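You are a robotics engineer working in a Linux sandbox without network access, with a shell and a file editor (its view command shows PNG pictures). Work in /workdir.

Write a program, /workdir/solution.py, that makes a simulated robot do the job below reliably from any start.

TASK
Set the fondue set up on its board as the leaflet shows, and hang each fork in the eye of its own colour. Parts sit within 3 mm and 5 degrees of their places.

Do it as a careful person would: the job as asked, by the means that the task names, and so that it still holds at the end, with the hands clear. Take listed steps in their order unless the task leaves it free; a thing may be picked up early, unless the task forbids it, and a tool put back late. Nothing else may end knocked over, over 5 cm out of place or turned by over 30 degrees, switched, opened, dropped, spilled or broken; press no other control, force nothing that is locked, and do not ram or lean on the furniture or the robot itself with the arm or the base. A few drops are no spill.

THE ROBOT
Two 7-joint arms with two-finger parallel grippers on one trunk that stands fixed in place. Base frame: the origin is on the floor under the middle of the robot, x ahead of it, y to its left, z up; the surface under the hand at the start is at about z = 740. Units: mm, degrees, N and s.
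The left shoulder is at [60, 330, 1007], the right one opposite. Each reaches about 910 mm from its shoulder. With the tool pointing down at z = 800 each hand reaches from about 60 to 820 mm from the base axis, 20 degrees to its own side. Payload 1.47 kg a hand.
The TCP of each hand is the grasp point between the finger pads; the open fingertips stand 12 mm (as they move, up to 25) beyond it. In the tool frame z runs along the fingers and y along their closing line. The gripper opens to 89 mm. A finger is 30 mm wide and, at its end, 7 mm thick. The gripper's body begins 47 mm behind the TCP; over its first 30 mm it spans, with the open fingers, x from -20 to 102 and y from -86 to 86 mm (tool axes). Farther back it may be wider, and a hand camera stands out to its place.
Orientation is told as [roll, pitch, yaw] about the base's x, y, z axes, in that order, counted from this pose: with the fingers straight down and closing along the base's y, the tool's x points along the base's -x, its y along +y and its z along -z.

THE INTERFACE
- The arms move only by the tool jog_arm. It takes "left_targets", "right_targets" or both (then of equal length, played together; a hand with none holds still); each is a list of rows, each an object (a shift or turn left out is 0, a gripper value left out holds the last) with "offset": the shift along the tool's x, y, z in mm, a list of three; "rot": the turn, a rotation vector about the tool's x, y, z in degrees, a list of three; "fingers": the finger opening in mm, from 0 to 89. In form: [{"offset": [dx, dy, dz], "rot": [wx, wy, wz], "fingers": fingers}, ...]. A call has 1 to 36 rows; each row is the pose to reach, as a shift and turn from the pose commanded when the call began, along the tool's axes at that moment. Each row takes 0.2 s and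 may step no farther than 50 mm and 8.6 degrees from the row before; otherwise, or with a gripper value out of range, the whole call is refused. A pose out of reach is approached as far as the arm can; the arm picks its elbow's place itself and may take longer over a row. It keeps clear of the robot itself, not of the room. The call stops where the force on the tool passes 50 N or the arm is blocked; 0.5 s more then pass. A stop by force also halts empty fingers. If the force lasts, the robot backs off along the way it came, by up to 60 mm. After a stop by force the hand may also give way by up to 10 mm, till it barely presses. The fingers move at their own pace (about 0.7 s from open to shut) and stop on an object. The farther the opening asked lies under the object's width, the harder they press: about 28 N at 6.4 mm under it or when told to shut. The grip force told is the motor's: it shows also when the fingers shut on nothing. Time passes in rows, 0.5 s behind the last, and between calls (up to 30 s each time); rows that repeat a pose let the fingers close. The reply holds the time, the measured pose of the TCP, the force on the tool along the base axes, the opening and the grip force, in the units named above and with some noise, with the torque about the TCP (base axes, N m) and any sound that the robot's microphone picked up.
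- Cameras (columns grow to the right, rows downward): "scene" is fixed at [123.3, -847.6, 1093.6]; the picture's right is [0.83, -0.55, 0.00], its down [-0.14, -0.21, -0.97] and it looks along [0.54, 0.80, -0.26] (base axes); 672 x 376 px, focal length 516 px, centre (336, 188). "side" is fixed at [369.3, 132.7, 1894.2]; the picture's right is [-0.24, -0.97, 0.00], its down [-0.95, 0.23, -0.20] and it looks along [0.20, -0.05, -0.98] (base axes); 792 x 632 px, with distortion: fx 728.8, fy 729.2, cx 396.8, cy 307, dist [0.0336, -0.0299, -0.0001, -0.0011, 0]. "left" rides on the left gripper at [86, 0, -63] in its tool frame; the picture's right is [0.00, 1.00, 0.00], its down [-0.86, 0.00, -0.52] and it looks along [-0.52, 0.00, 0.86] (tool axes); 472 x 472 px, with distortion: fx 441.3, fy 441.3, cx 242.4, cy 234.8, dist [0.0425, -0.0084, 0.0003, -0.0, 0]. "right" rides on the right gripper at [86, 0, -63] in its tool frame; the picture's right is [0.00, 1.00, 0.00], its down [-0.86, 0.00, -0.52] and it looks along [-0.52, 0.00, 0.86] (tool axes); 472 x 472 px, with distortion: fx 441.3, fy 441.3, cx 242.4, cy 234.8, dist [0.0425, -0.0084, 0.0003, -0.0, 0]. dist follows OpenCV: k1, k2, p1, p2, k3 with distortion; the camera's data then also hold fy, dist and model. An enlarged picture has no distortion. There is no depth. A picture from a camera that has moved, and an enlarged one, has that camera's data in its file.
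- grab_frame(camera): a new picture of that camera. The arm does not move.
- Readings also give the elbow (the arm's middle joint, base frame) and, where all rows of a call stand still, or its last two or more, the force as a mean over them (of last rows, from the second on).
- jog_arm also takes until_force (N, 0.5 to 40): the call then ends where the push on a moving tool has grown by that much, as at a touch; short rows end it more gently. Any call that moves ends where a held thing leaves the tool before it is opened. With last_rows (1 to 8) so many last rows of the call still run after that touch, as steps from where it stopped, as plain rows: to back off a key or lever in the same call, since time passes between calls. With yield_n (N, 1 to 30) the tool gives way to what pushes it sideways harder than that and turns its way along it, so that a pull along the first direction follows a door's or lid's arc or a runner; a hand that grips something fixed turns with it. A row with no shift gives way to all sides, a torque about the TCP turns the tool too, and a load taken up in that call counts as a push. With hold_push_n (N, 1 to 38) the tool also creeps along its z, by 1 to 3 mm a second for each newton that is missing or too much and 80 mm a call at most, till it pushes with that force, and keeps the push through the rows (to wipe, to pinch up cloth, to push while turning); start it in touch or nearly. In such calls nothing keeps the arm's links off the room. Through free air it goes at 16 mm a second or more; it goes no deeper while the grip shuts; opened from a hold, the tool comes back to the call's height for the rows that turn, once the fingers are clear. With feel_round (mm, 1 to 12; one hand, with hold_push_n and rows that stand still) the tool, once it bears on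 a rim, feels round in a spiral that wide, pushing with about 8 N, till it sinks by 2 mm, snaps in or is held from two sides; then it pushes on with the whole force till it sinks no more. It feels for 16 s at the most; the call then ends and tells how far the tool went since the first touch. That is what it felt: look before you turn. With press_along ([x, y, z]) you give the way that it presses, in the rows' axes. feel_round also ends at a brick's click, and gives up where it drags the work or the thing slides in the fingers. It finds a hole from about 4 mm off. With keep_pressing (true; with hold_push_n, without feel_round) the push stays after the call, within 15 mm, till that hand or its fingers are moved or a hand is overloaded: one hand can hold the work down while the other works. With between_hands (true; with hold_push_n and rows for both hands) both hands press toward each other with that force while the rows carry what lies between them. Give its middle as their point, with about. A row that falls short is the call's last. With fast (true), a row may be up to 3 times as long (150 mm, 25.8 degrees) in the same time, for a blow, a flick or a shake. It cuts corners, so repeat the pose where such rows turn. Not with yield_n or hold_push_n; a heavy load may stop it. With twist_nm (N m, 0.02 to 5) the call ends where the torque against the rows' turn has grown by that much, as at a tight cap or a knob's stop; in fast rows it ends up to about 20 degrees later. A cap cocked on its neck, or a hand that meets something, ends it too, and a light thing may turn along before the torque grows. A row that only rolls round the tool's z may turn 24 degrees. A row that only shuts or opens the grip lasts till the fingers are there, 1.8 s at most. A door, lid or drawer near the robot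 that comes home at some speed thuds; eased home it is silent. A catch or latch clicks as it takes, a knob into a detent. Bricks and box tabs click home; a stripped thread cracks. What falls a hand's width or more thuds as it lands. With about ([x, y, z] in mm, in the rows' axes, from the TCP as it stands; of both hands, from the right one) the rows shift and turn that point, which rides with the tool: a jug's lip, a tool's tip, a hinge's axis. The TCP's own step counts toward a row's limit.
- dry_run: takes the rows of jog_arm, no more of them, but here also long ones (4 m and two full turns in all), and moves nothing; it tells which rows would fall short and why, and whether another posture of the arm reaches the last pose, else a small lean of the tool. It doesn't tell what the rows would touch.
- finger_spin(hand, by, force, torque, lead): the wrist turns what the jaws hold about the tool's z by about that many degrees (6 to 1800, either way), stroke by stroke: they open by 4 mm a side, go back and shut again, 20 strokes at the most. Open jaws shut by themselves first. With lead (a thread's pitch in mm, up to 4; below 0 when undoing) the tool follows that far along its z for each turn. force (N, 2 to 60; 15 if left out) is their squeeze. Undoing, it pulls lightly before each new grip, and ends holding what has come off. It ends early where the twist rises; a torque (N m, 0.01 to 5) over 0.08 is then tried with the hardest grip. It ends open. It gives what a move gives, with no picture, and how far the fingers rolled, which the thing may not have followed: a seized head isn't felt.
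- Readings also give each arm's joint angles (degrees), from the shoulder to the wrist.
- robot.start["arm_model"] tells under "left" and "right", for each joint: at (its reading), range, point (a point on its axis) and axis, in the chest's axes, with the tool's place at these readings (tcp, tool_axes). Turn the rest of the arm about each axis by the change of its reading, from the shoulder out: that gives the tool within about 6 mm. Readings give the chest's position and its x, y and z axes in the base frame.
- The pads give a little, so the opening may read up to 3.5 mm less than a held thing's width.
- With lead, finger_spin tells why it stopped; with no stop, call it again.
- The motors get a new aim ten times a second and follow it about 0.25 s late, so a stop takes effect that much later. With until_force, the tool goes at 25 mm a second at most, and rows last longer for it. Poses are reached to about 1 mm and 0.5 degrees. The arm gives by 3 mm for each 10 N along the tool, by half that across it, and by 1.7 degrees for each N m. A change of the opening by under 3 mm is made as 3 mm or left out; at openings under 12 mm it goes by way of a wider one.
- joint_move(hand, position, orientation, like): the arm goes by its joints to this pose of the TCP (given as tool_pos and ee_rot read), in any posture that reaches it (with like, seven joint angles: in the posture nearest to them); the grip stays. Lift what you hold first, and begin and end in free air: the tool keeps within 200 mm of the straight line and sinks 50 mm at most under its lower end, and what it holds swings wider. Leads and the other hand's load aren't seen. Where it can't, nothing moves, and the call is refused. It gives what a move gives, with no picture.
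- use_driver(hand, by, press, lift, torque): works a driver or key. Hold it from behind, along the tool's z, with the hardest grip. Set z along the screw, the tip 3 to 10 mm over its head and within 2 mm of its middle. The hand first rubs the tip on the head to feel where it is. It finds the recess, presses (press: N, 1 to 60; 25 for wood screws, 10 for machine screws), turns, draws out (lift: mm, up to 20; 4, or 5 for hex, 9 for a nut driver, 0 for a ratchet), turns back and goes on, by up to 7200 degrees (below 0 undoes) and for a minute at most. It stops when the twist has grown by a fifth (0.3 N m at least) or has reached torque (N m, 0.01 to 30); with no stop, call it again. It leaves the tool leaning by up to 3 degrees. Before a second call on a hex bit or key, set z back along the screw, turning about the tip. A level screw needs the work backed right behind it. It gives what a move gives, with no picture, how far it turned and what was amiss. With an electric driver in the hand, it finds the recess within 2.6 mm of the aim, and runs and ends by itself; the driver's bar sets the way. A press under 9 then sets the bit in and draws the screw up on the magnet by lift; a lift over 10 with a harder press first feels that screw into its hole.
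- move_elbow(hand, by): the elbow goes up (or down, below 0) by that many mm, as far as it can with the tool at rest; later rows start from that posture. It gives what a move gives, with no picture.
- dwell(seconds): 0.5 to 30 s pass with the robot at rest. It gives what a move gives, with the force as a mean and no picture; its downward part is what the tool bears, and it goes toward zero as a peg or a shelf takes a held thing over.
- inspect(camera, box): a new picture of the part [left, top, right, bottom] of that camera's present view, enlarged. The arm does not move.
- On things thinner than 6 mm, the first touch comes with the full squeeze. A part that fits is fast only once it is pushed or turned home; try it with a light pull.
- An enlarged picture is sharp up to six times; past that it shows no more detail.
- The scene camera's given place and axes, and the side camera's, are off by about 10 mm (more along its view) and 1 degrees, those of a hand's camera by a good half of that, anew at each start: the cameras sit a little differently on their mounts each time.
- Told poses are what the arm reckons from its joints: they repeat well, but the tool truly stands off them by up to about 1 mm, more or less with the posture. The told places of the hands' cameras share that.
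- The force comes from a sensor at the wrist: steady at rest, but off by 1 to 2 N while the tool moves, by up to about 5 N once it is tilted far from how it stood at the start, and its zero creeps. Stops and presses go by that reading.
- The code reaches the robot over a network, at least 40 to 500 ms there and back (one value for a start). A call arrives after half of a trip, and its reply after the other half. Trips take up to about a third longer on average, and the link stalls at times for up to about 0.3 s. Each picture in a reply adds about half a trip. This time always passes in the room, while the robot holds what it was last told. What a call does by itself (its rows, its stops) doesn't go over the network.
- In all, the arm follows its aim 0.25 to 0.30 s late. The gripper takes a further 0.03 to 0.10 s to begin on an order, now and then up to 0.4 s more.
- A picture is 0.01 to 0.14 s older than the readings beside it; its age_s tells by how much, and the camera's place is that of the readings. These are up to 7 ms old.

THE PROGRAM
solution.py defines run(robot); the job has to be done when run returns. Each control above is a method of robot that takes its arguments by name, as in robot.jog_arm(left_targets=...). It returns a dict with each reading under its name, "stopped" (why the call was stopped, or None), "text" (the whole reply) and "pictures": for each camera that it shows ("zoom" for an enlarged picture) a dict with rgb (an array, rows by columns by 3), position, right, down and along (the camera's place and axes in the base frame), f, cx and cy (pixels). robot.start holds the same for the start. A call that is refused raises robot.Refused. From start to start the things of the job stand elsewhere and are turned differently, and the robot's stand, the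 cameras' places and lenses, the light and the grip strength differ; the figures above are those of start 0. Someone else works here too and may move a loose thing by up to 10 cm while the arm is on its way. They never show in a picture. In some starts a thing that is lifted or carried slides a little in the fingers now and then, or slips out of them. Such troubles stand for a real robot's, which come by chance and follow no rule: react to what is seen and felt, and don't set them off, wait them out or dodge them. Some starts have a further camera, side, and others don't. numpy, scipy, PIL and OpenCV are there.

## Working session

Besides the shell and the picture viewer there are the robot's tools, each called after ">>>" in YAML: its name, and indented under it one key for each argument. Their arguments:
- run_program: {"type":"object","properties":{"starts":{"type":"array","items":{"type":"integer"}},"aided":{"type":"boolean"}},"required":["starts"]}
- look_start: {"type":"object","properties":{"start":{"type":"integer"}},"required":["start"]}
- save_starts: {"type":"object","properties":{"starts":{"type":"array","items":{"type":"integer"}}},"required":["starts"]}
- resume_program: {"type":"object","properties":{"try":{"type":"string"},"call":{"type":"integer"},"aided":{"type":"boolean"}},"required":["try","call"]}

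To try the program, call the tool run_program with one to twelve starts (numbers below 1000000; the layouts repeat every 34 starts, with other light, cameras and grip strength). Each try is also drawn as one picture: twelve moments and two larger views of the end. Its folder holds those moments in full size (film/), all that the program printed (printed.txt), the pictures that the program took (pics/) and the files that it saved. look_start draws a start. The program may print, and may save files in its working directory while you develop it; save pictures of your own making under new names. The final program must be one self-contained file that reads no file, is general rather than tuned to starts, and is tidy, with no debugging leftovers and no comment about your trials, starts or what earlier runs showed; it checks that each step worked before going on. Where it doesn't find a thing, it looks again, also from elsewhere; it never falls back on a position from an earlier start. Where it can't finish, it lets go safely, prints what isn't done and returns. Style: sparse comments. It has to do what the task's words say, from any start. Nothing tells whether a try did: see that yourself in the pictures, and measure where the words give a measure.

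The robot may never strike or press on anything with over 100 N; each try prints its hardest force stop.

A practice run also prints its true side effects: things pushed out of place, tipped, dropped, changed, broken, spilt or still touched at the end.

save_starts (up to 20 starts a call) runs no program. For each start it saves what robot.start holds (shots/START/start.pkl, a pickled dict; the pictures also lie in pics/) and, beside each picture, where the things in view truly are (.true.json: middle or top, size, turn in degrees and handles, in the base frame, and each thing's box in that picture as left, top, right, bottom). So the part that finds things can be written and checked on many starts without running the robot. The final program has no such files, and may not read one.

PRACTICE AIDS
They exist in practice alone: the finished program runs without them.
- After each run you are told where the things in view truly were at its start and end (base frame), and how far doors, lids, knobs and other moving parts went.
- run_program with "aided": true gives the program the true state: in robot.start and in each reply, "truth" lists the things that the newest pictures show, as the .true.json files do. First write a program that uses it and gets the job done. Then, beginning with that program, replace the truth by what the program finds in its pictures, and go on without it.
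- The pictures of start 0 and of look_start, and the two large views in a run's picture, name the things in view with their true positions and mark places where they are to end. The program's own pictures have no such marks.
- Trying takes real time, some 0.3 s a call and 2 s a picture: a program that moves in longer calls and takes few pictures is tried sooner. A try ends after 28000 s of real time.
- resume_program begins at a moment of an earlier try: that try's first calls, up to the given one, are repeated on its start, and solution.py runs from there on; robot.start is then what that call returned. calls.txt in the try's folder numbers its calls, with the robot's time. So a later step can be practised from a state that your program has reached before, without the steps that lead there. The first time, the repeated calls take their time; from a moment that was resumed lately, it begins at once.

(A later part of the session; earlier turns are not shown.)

View /workdir/dev/m.png

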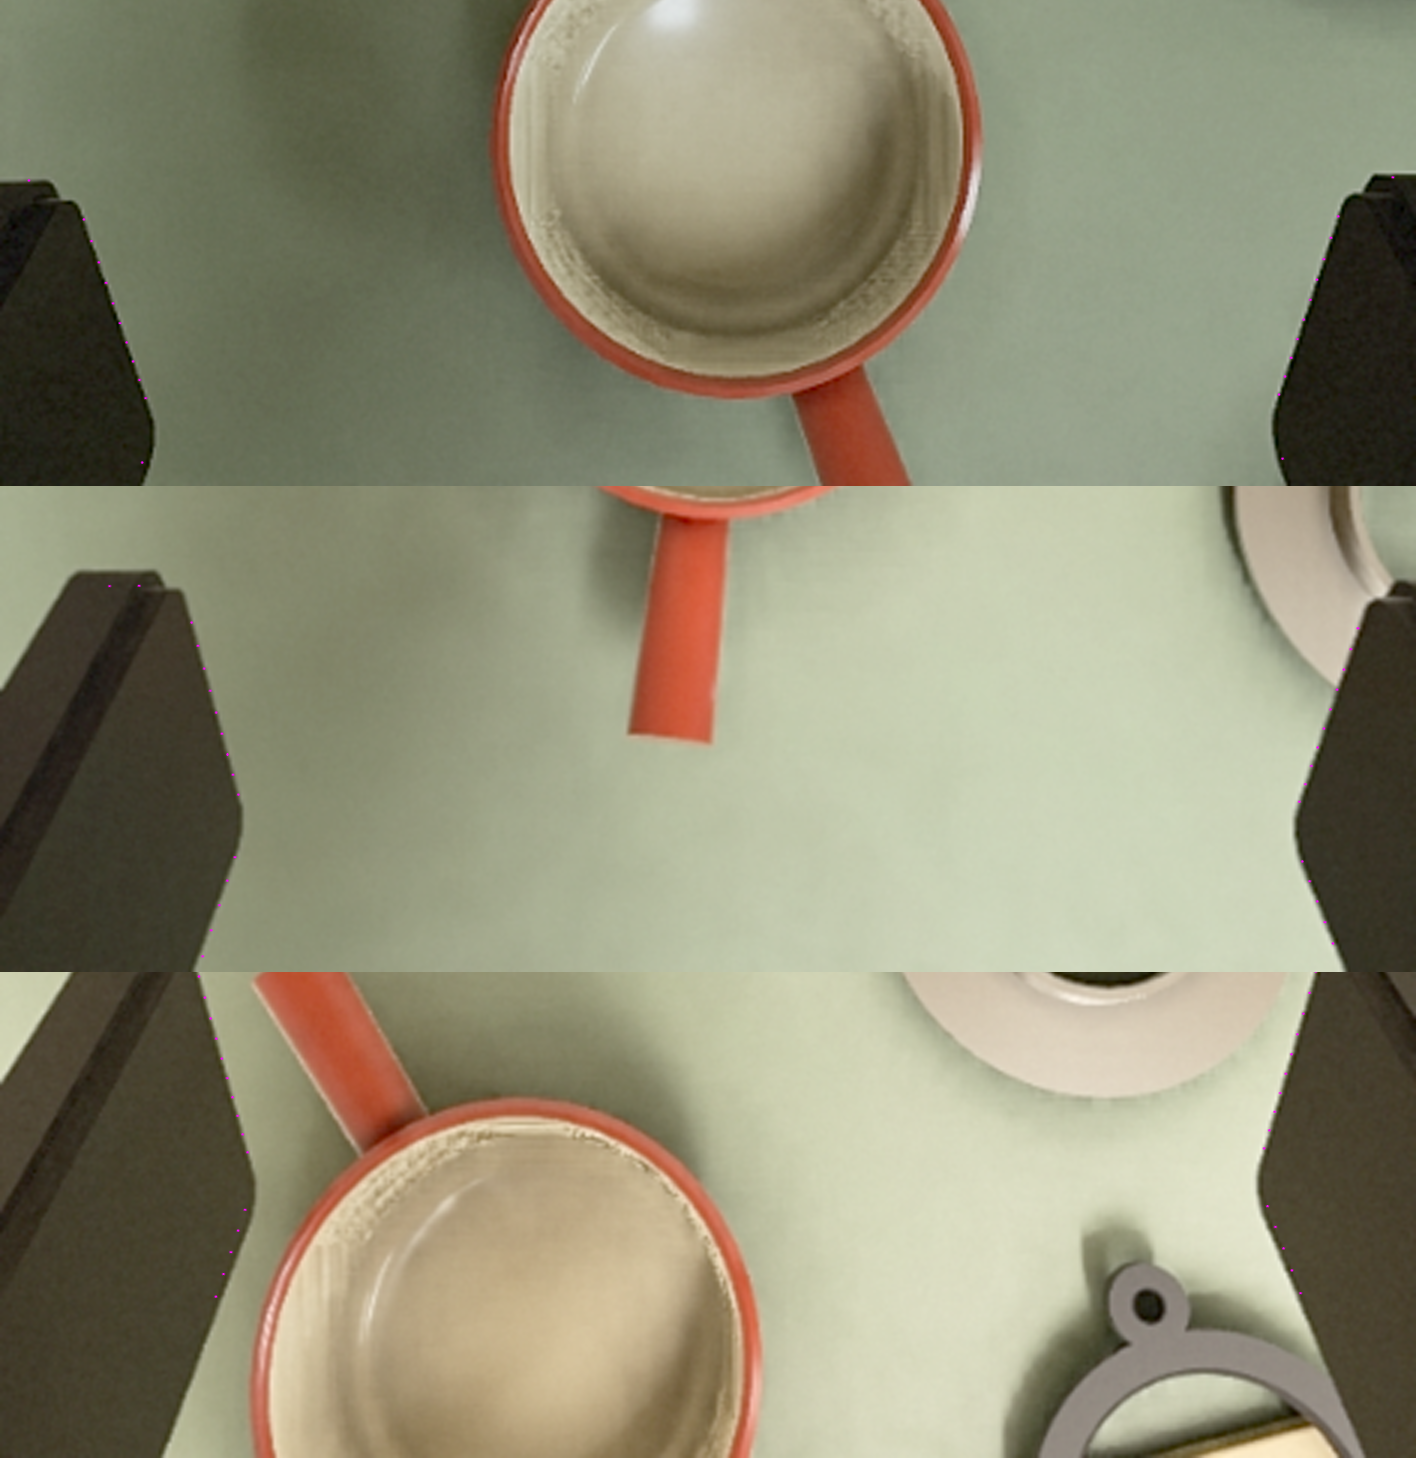

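```bash
cd /workdir && ls && cat build.sh && wc -l src/* && ls dev | head -100
```

```text
build.sh
dev
pics
runs
shots
solution.py
src
start0
#!/bin/bash
cd /workdir; cat src/a_base.py src/b_arm.py src/c_vision.py src/d_shapes.py src/e_things.py src/f_job.py > solution.py
[ "$1" = dev ] && cat dev/hook.py >> solution.py
python -c "import solution"
  130 src/a_base.py
  344 src/b_arm.py
  440 src/c_vision.py
  110 src/d_shapes.py
  204 src/e_things.py
  674 src/f_job.py
 1902 total
cal.pkl
cal_009_start30.pkl
cal_011_start2.pkl
cal_011_start22.pkl
cal_011_start3.pkl
cal_011_start4.pkl
cal_011_start6.pkl
cal_011_start8.pkl
chk.py
forks.pkl
forks2.pkl
g0.py
g1.npy
g1.py
g2.py
g3.py
held.pkl
hook.py
kin0.py
kin1.py
leaf.py
lg.py
m.png
m1.png
mont.py
o1.txt
o17.txt
o18.txt
o2.txt
rodsA.pkl
rodsA_s.pkl
rodsB.pkl
rodsB_s.pkl
s1.py
s2.py
s3.py
s4.py
s5.py
s6.py
showlog.py
src_v1
src_v2
src_v3
t10.py
t11.py
t6.py
t7.py
t8.py
t8a.txt
t9.py
v0.py
v1.py
v10.py
v11.py
v12.py
v13.py
v14.py
v15.py
v16.py
v17.py
v18.py
v19.py
v2.py
v3.py
v4.py
v5.py
v6.py
v7.py
v8.out
v8.py
v9.py
vt.py
w1.py
w10.py
w11.pkl
w11.py
w11a.txt
w12.py
w13.py
w13a.txt
w14.py
w15.py
w16.py
w17.py
w18.py
w19.py
w2.py
w3.py
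w4.py
w5.py
w6.py
w7.py
w8.py
w9.py
x1.py
x10.py
x11.py
x12.py
x13.py
x14.py
```

```bash
cd /workdir && cat src/a_base.py src/b_arm.py
```

```text
"""Sets up the fondue set on its board and hangs each fork in the eye of its colour.

Lengths are in mm and angles in degrees. Poses are 4 x 4 matrices in the base frame.
"""
import itertools
from contextlib import suppress
from dataclasses import dataclass, field, replace
from functools import cached_property, partial

import cv2
import numpy as np
from scipy.optimize import least_squares
from scipy.spatial.transform import Rotation

TABLE = 740.0


class Setback(Exception):
    """A step did not work; it may be tried again."""


class OutOfReach(Setback):
    """An arm does not get where it should; it has not touched anything."""


# ---------------------------------------------------------------- poses

def frame(position=(0, 0, 0), rotation=None):
    pose = np.eye(4)
    pose[:3, 3] = position
    if rotation is not None:
        pose[:3, :3] = rotation
    return pose


def shift(x=0.0, y=0.0, z=0.0):
    return frame((x, y, z))


def turn(axis, angle):
    c, s = np.cos(np.radians(angle)), np.sin(np.radians(angle))
    i, j = {"x": (1, 2), "y": (2, 0), "z": (0, 1)}[axis]
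    pose = np.eye(4)
    pose[i, i], pose[i, j], pose[j, i], pose[j, j] = c, -s, s, c
    return pose


def nudge(sixes):
    """The pose for a shift and a rotation vector, or a stack of poses for a stack of them."""
    poses = np.tile(np.eye(4), sixes.shape[:-1] + (1, 1))
    poses[..., :3, :3] = Rotation.from_rotvec(sixes[..., 3:], degrees=True).as_matrix()
    poses[..., :3, 3] = sixes[..., :3]
    return poses


def as_six(pose):
    return np.r_[pose[:3, 3], Rotation.from_matrix(pose[:3, :3]).as_rotvec(degrees=True)]


def standing(x, y, z, yaw=0.0):
    return shift(x, y, z) @ turn("z", yaw)


def pointing(bearing, tilt):
    """Fingers down, then tilted towards the bearing; the camera is on that side."""
    return turn("z", bearing) @ turn("y", -tilt) @ turn("x", 180)


def at_height(pose, z):
    return shift(z=z - pose[2, 3]) @ pose


def inverse(pose):
    return np.linalg.inv(pose)


def apply(pose, points):
    return np.asarray(points, float) @ np.swapaxes(pose[..., :3, :3], -1, -2) + pose[..., None, :3, 3]


def yaw_of(pose):
    return np.degrees(np.arctan2(-pose[0, 1], pose[1, 1]))


def lean_of(pose):
    return np.degrees(np.arccos(np.clip(pose[2, 2], -1, 1)))


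def lies(pose):
    return lean_of(pose) > 40


def unrolled(pose):
    """The pose turned about its own z so that its x points as far up as it can."""
    return pose @ turn("z", np.degrees(np.arctan2(pose[2, 1], pose[2, 0])))


def wrap(angle, period=360.0):
    return (angle + period / 2) % period - period / 2


def length(vectors):
    return np.linalg.norm(vectors, axis=-1)


def unit(vectors):
    return vectors / (length(vectors)[..., None] + 1e-9)


def apart(a, b):
    six = as_six(inverse(a) @ b)
    return length(six[:3]), length(six[3:])


def offset(a, b):
    """Level distance between two poses."""
    return length(a[:2, 3] - b[:2, 3])


def between(a, b, shares):
    """Poses on the straight way from a to b; both may be stacks of poses."""
    shares = np.asarray(shares, float)[:, None]
    spin = Rotation.from_matrix(np.swapaxes(a[..., :3, :3], -1, -2) @ b[..., :3, :3]).as_rotvec()
    spins = spin[..., None, :] * shares
    poses = np.zeros(spins.shape[:-1] + (4, 4))
    turns = Rotation.from_rotvec(spins.reshape(-1, 3)).as_matrix().reshape(spins.shape + (3,))
    poses[..., :3, :3] = a[..., None, :3, :3] @ turns
    poses[..., 3] = a[..., None, :, 3] + (b - a)[..., None, :, 3] * shares
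    return poses


# ---------------------------------------------------------------- arms

FINGERS_DOWN = np.diag([-1.0, 1.0, -1.0])
AMPLE = 30.0  # a margin beyond this earns a plan nothing more
FINGER_BALLS = 12


def fingertip(opening):
    """How far the fingertips stand beyond the TCP."""
    return np.interp(opening, (0, 12, 30, 47, 60, 75, 89), (24.1, 24.8, 24.4, 23.1, 20.8, 17.1, 12.4))


def tool_balls(opening):
    """Balls (x, y, z, radius) that cover the gripper; the fingers' come first."""
    tip, half = fingertip(opening), opening / 2
    finger = ((11.5, 3.5, 4, 4), (8, 7, 21, 8), (6, 11, 42, 11))
    balls = [(i * x, j * (half + y), tip - z, r) for x, y, z, r in finger for i in (1, -1) for j in (1, -1)]
    balls += [(0, j * (30 + 0.42 * opening), -62, 21) for j in (1, -1)]
    balls += [(0, 0, -68, 22), (0, 28, -105, 38), (0, -28, -105, 38), (-42, 0, -100, 30),
              (88, 0, -66, 22), (56, 0, -98, 16), (0, 0, -165, 48), (0, 0, -240, 52)]
    return np.array(balls)


def prism(pose, top, radius=0.0, half=(0.0, 0.0), lean=0.0):
    """An obstacle that rises from the table: a rounded rectangle, which may lean along its x."""
    return np.array([pose[0, 3], pose[1, 3], np.radians(yaw_of(pose)), *half, radius, top, lean])


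def rod(a, b, radius, top):
    way = (b - a)[:2]
    return np.array([*(a + b)[:2] / 2, np.arctan2(way[1], way[0]), length(way) / 2, 0, radius, top, 0])


def room_gaps(centres, radii, obstacles):
    x, y, z = np.moveaxis(centres.astype(np.float32), -1, 0)
    gaps = np.full(x.shape, 500, np.float32)
    for cx, cy, yaw, half_x, half_y, radius, top, lean in np.float32(obstacles):
        c, s, dx, dy = np.cos(yaw), np.sin(yaw), x - cx, y - cy
        u = np.abs(c * dx + s * dy - lean * (np.minimum(z, top) - TABLE)) - half_x
        v = np.abs(c * dy - s * dx) - half_y
        side = np.hypot(np.maximum(u, 0), np.maximum(v, 0)) - radius
        gaps = np.minimum(gaps, np.hypot(np.maximum(side, 0), np.maximum(z - top, 0)))
    return gaps - radii


def tool_gap(poses, opening, obstacles):
    """Clearance of the gripper. The fingers are meant to come near things, and so count less."""
    balls = tool_balls(opening)
    centres = apply(poses, balls[:, :3])
    gaps = room_gaps(centres, balls[:, 3], obstacles)
    body = np.minimum(gaps, centres[..., 2] - balls[:, 3] - TABLE)[..., FINGER_BALLS:]
    return np.minimum(4 * gaps[..., :FINGER_BALLS].min(-1), 1.5 * body.min(-1))


def segment_gaps(points, a, b):
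    along = np.clip(((points - a) * (b - a)).sum(-1) / ((b - a) ** 2).sum(-1), 0, 1)
    return length(points - a - along[..., None] * (b - a))


class Chain:
    """The joints of one arm; every method takes a batch of postures (radians)."""

    def __init__(self, model, chest):
        self.zero = np.radians(model["at"])
        self.low, self.high = np.radians(model["range"]).T
        self.points = apply(chest, model["point"])
        self.axes = unit(np.array(model["axis"]) @ chest[:3, :3].T)
        self.tool = chest @ frame(model["tcp"], Rotation.from_matrix(np.transpose(model["tool_axes"])).as_matrix())
        self.skews = [np.cross(np.eye(3), axis) for axis in self.axes]

    def forward(self, q):
        spin, move = np.tile(np.eye(3), (len(q), 1, 1)), np.zeros((len(q), 3))
        axes, joints = np.zeros((2, len(q), 7, 3))
        for i, skew in enumerate(self.skews):
            axes[:, i], joints[:, i] = spin @ self.axes[i], spin @ self.points[i] + move
            angle = (q[:, i] - self.zero[i])[:, None, None]
            spin = spin @ (np.eye(3) + np.sin(angle) * skew + (1 - np.cos(angle)) * (skew @ skew))
            move = joints[:, i] - spin @ self.points[i]
        poses = np.tile(np.eye(4), (len(q), 1, 1))
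        poses[:, :3, :3], poses[:, :3, 3] = spin @ self.tool[:3, :3], spin @ self.tool[:3, 3] + move
        jacobians = np.concatenate([np.cross(axes, poses[:, None, :3, 3] - joints) / 1000, axes], 2)
        return poses, np.swapaxes(jacobians, 1, 2), joints

    def solve(self, q, goals, steps):
        """Least joint motion towards the goals, which is also how the arm follows rows."""
        for _ in range(steps):
            poses, jac, _ = self.forward(q)
            spins = goals[..., :3, :3] @ np.swapaxes(poses[:, :3, :3], 1, 2)
            error = np.c_[(goals[..., :3, 3] - poses[:, :3, 3]) / 1000, Rotation.from_matrix(spins).as_rotvec()]
            back = np.swapaxes(jac, 1, 2)
            step = (back @ np.linalg.solve(jac @ back + 1e-5 * np.eye(6), error[..., None]))[..., 0]
            q = np.clip(q + step / np.maximum(1, np.abs(step).max(1, keepdims=True) / 0.5), self.low, self.high)
        return q, length(error) < 2e-3

    def limb_balls(self, joints):
        elbow, wrist = joints[:, 3:4], joints[:, 4:5]
        shares = np.array([0, 0.3, 0.55, 0.8, 1])[:, None]
        return elbow + (wrist - elbow) * shares, np.array([62, 70, 60, 45, 50.0])

    def own_gap(self, poses, joints, balls):
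        """Clearance of the wrist, the gripper and its load from the rest of this arm."""
        limbs, radii = self.limb_balls(joints)
        centres = np.concatenate([apply(poses, balls[:, :3]), limbs[:, 3:]], 1)
        radii = np.r_[balls[:, 3], radii[3:]]
        shoulder = joints[:, :1]
        foot = segment_gaps(centres, shoulder - (0, 0, 300), shoulder) - radii - 68
        upper = segment_gaps(centres, shoulder, joints[:, 2:3]) - radii - 55
        fore = segment_gaps(centres, joints[:, 3:4], joints[:, 4:5]) - radii - 42
        fore = fore[:, :-2][:, balls[:, 2] > -150]
        return np.minimum(np.minimum(foot, upper).min(1), fore.min(1))

    def margin(self, q, opening, obstacles):
        poses, jac, joints = self.forward(q)
        limits = np.degrees(np.minimum(q - self.low, self.high - q).min(1))
        ease = np.sqrt(np.abs(np.linalg.eigvalsh(jac @ np.swapaxes(jac, 1, 2))[:, 0]))
        limbs, radii = self.limb_balls(joints)
        room = room_gaps(limbs, radii, obstacles).min(1)
        above = (limbs[..., 2] - radii).min(1) - TABLE - 80
        own = self.own_gap(poses, joints, tool_balls(opening))
        return np.min([2.5 * limits, 450 * ease, room - 10, above, own], 0)


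@dataclass
class Plan:
    hand: "Hand"
    choice: object
    posture: np.ndarray
    margin: float = 0.0
    score: float = 0.0


class Hand:
    """One arm with its gripper and camera."""

    def __init__(self, robot, readings, name):
        self.robot, self.readings, self.name = robot, readings, name
        self.side = 1 if name == "left" else -1
        chest = frame(readings["chest position"], np.transpose(readings["chest axes"]))
        self.chain = Chain(readings["arm_model"][name], chest)
        self.shoulder = self.chain.points[0]
        self.aim = self.pose
        self.opening = self.gap
        self.width = 0.0  # of what it is meant to hold
        self.mount = np.eye(4)
        self.balance = np.ones(3, np.float32)
        self.other = None

    @property
    def pose(self):
        spin = Rotation.from_euler("xyz", self.readings[f"{self.name}_ee_rot"], degrees=True).as_matrix()
        return frame(self.readings[f"{self.name}_tool_pos"], spin @ FINGERS_DOWN)

    @property
    def posture(self):
        return np.radians(self.readings[f"{self.name}_joint angles"])

    @property
    def gap(self):
        return self.readings[f"{self.name}_finger_gap"]

    @property
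    def holds(self):
        return self.opening == 0 and abs(self.gap - self.width) < 4.5

    def bearing(self, pose):
        return np.degrees(np.arctan2(pose[1, 3] - self.shoulder[1], pose[0, 3] - self.shoulder[0]))

    def call(self, control, **arguments):
        try:
            reply = getattr(self.robot, control)(**arguments)
        except self.robot.Refused as refusal:
            raise Setback(f"{control} was refused: {refusal}") from None
        self.readings.update({key: value for key, value in reply.items() if key.startswith(("left_", "right_"))})
        return reply

    def follow(self, poses, **options):
        """Runs through the poses; gives why it stopped, or None."""
        size = 36 if options else 22
        for first in range(0, len(poses), size):
            batch = poses[first:first + size]
            sixes = [as_six(inverse(self.aim) @ pose) for pose in batch]
            rows = [{"offset": six[:3].tolist(), "rot": six[3:].tolist()} for six in sixes]
            stopped = self.call("jog_arm", **{f"{self.name}_targets": rows}, **options)["stopped"]
            self.aim = batch[-1]
            if stopped:
                self.aim = self.pose
                return stopped
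        return None

    def move(self, *goals, pace=40.0):
        """Straight moves through free air."""
        poses = [self.aim]
        for goal in goals:
            distance, angle = apart(poses[-1], goal)
            count = int(1.3 * max(distance / pace, angle / min(8, pace / 4))) + 1
            shares = np.arange(1, count + 1) / count
            poses += list(between(poses[-1], goal, shares - 0.045 * np.sin(2 * np.pi * shares)))
        stopped = self.follow(poses[1:] + [poses[-1]] * 2)
        distance, angle = apart(self.pose, goals[-1])
        if stopped:
            raise Setback(stopped)
        if distance > 6 or angle > 3:
            self.aim = self.pose
            raise OutOfReach(f"the {self.name} hand fell short by {distance:.0f} mm and {angle:.0f} degrees")
        self.aim = between(self.aim, self.pose, [0.3])[0]

    def feel(self, goal, force, pace=2.0):
        """A slow straight move that ends at a touch; tells whether it touched."""
        distance, angle = apart(self.aim, goal)
        count = int(max(distance / pace, angle / 2)) + 1
        poses = list(between(self.aim, goal, np.arange(1, count + 1) / count))
        return self.follow(poses + [goal] * 2, until_force=force) is not None

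    def look(self, box=None):
        if box is None:
            return View(self.call("grab_frame", camera=self.name)["pictures"][self.name], self)
        return View(self.call("inspect", camera=self.name, box=box)["pictures"]["zoom"], self)

    def fingers(self, opening):
        self.opening = float(np.clip(opening, 0, 89))
        self.call("jog_arm", **{f"{self.name}_targets": [{"fingers": self.opening}]})

    def seeds(self, goals):
        """Postures from which to search for each goal: the elbow swung both ways, the wrist both ways."""
        bearings = np.arctan2(goals[:, 1, 3] - self.shoulder[1], goals[:, 0, 3] - self.shoulder[0])
        rolls = bearings - np.arctan2(goals[:, 1, 0], goals[:, 0, 0])
        shapes = [(-0.9 * swing, -0.2, swing, 1.9, flip, 1.1 if flip == 0 else -0.8, flip)
                  for swing in (0, 0.6, -0.6, 1.3, -1.3) for flip in (0, 2.6, -2.6)]
        q = np.tile(shapes, (len(goals), 1, 1))
        q[..., 0] += bearings[:, None]
        q[..., 6] = wrap(q[..., 6] + rolls[:, None], 2 * np.pi)
        return np.concatenate([np.clip(q, self.chain.low, self.chain.high),
                               np.tile(self.posture, (len(goals), 1, 1))], 1)

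    def rate(self, paths, opening, obstacles):
        """For each path of poses: the best posture to begin with, and the least margin along it."""
        seeds = self.seeds(paths[:, 0])
        owner = np.repeat(np.arange(len(paths)), seeds.shape[1])
        first, reached = self.chain.solve(seeds.reshape(-1, 7), paths[owner, 0], 16)
        q, margins = first.copy(), np.where(reached, AMPLE, -1.0)
        for step in range(paths.shape[1]):
            live = margins > 0
            if not live.any():
                break
            q[live], reached = self.chain.solve(q[live], paths[owner[live], step], 4)
            margins[live] = np.minimum(margins[live], np.where(reached, self.chain.margin(q[live], opening, obstacles), -1))
        detour = length(first - self.posture) + 2 * np.abs(first[:, 2]) + np.abs(first[:, 4])
        best = (margins - 0.8 * detour).reshape(len(paths), -1).argmax(1) + np.arange(len(paths)) * seeds.shape[1]
        return first[best], margins[best], 0.8 * detour[best]

    def way_gap(self, q, load, obstacles, brink):
        poses, _, joints = self.chain.forward(q)
        balls = np.vstack([tool_balls(max(self.opening, self.gap)), load])
        limbs, radii = self.chain.limb_balls(joints)
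        centres, radii = np.concatenate([apply(poses, balls[:, :3]), limbs], 1), np.r_[balls[:, 3], radii]
        room = np.minimum(room_gaps(centres, radii, obstacles), centres[..., 2] - radii - TABLE - 60)
        headroom = np.maximum(1330 - centres[..., 2], 620 - centres[..., 0]) + 60 - radii
        other = (length(centres[:, :, None] - self.other.balls()[:, :3]) - self.other.balls()[:, 3]).min(2) - radii
        over = apply(poses, load[:, :3])[..., 0].min(1, initial=1000) - brink
        return np.min([*np.min([room, headroom, other], 2), over, self.chain.own_gap(poses, joints, balls) + 20], 0)

    def balls(self):
        poses, _, joints = self.chain.forward(self.posture[None])
        tool, (limbs, radii) = tool_balls(89)[FINGER_BALLS - 4:], self.chain.limb_balls(joints)
        return np.vstack([np.c_[apply(poses[0], tool[:, :3]), tool[:, 3]], np.c_[limbs[0], radii],
                          np.r_[self.shoulder, 80], np.r_[joints[0, :3:2].mean(0), 70]])

    def travel(self, goal, obstacles, load=np.zeros((0, 4)), brink=0.0):
        """Goes to a posture by the joints, round the obstacles; the load stays beyond the brink."""
        start, shares = self.posture, np.linspace(0, 1, 13)[:, None]
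        wanted = min(40, self.way_gap(np.array([start, goal]), load, obstacles, brink).min() - 4)
        random = np.random.default_rng(0)
        routes = []
        for spread in (0, 0.25, 0.5, 0.8):
            vias = (start + goal) / 2 + spread * random.normal(size=(90 if spread else 1, 7))
            vias = np.clip(vias, self.chain.low + 0.1, self.chain.high - 0.1)[:, None]
            ways = np.concatenate([start + (vias - start) * shares, vias + (goal - vias) * shares[1:]], 1)
            gaps = self.way_gap(ways.reshape(-1, 7), load, obstacles, brink).reshape(len(ways), -1).min(1)
            lengths = length(np.diff(ways, axis=1)).sum(1)
            routes += [(min(gap, wanted), -far, way) for gap, far, way in zip(gaps, lengths, ways)]
            gap, _, way = max(routes, key=lambda route: route[:2])
            if gap >= wanted:
                break
        if gap < min(15, wanted):
            raise OutOfReach(f"the {self.name} arm has no free way")
        self.hop(way)

    def hop(self, way):
        poses = self.chain.forward(way)[0]
        line = np.linspace(0, 1, len(way))[:, None]
        straight = np.abs(way - way[0] - (way[-1] - way[0]) * line).max() < 0.03
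        bulge = segment_gaps(poses[:, :3, 3], poses[0, :3, 3], poses[-1, :3, 3] + 0.01).max()
        sag = min(poses[0, 2, 3], poses[-1, 2, 3]) - poses[:, 2, 3].min()
        if len(way) < 3 or (straight and bulge < 90 and sag < 25):
            angles = Rotation.from_matrix(poses[-1, :3, :3] @ FINGERS_DOWN).as_euler("xyz", degrees=True)
            try:
                stopped = self.call("joint_move", hand=self.name, position=poses[-1, :3, 3].tolist(),
                                    orientation=angles.tolist(), like=np.degrees(way[-1]).tolist())["stopped"]
            except Setback:
                if len(way) < 3:
                    return self.move(poses[-1])
            else:
                self.aim = self.pose if stopped else poses[-1]
                if stopped:
                    raise Setback(stopped)
                return
        self.hop(way[:len(way) // 2 + 1])
        self.hop(way[len(way) // 2:])


def worth(margin):
    return np.minimum(margin, AMPLE) - 2 * np.maximum(0, 10 - margin)


def choose(options, steps, opening, obstacles):
    """The best plan among options (cost, hand, choice, key poses); None if none will do."""
    best = None
    for hand in dict.fromkeys(option[1] for option in options):
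        own = [option for option in options if option[1] is hand]
        keys = np.array([option[3] for option in own])
        stretch = length(apply(keys, [(0, 0, -247)])[..., 0, :] - hand.shoulder).max(1)
        near = np.flatnonzero(stretch < 712)
        if not len(near):
            continue
        keys = keys[near]
        legs = [between(keys[:, i], keys[:, i + 1], np.arange(1, n + 1) / n) for i, n in enumerate(steps)]
        paths = np.concatenate([keys[:, :1]] + legs, 1)
        around = obstacles + [prism(frame(hand.other.shoulder), hand.other.shoulder[2] + 200, 110)]
        gaps = tool_gap(paths, opening, around).min(1)
        costs = np.array([own[i][0] for i in near])
        hopes = worth(gaps) + worth((716 - stretch[near]) * 1.2) - costs
        order = [i for i in np.argsort(-hopes, kind="stable") if gaps[i] > 2]
        for first in range(0, min(len(order), 320), 40):
            batch = order[first:first + 40]
            if best and best.score + 6 >= hopes[batch[0]]:
                break
            postures, margins, detours = hand.rate(paths[batch], opening, around)
            for i, posture, margin, detour in zip(batch, postures, margins, detours):
                score = worth(gaps[i]) + worth(margin) - costs[i] - detour
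                if margin > 2 and (best is None or score > best.score):
                    best = Plan(hand, own[near[i]][2], posture, min(margin, gaps[i]), score)
    return best
```

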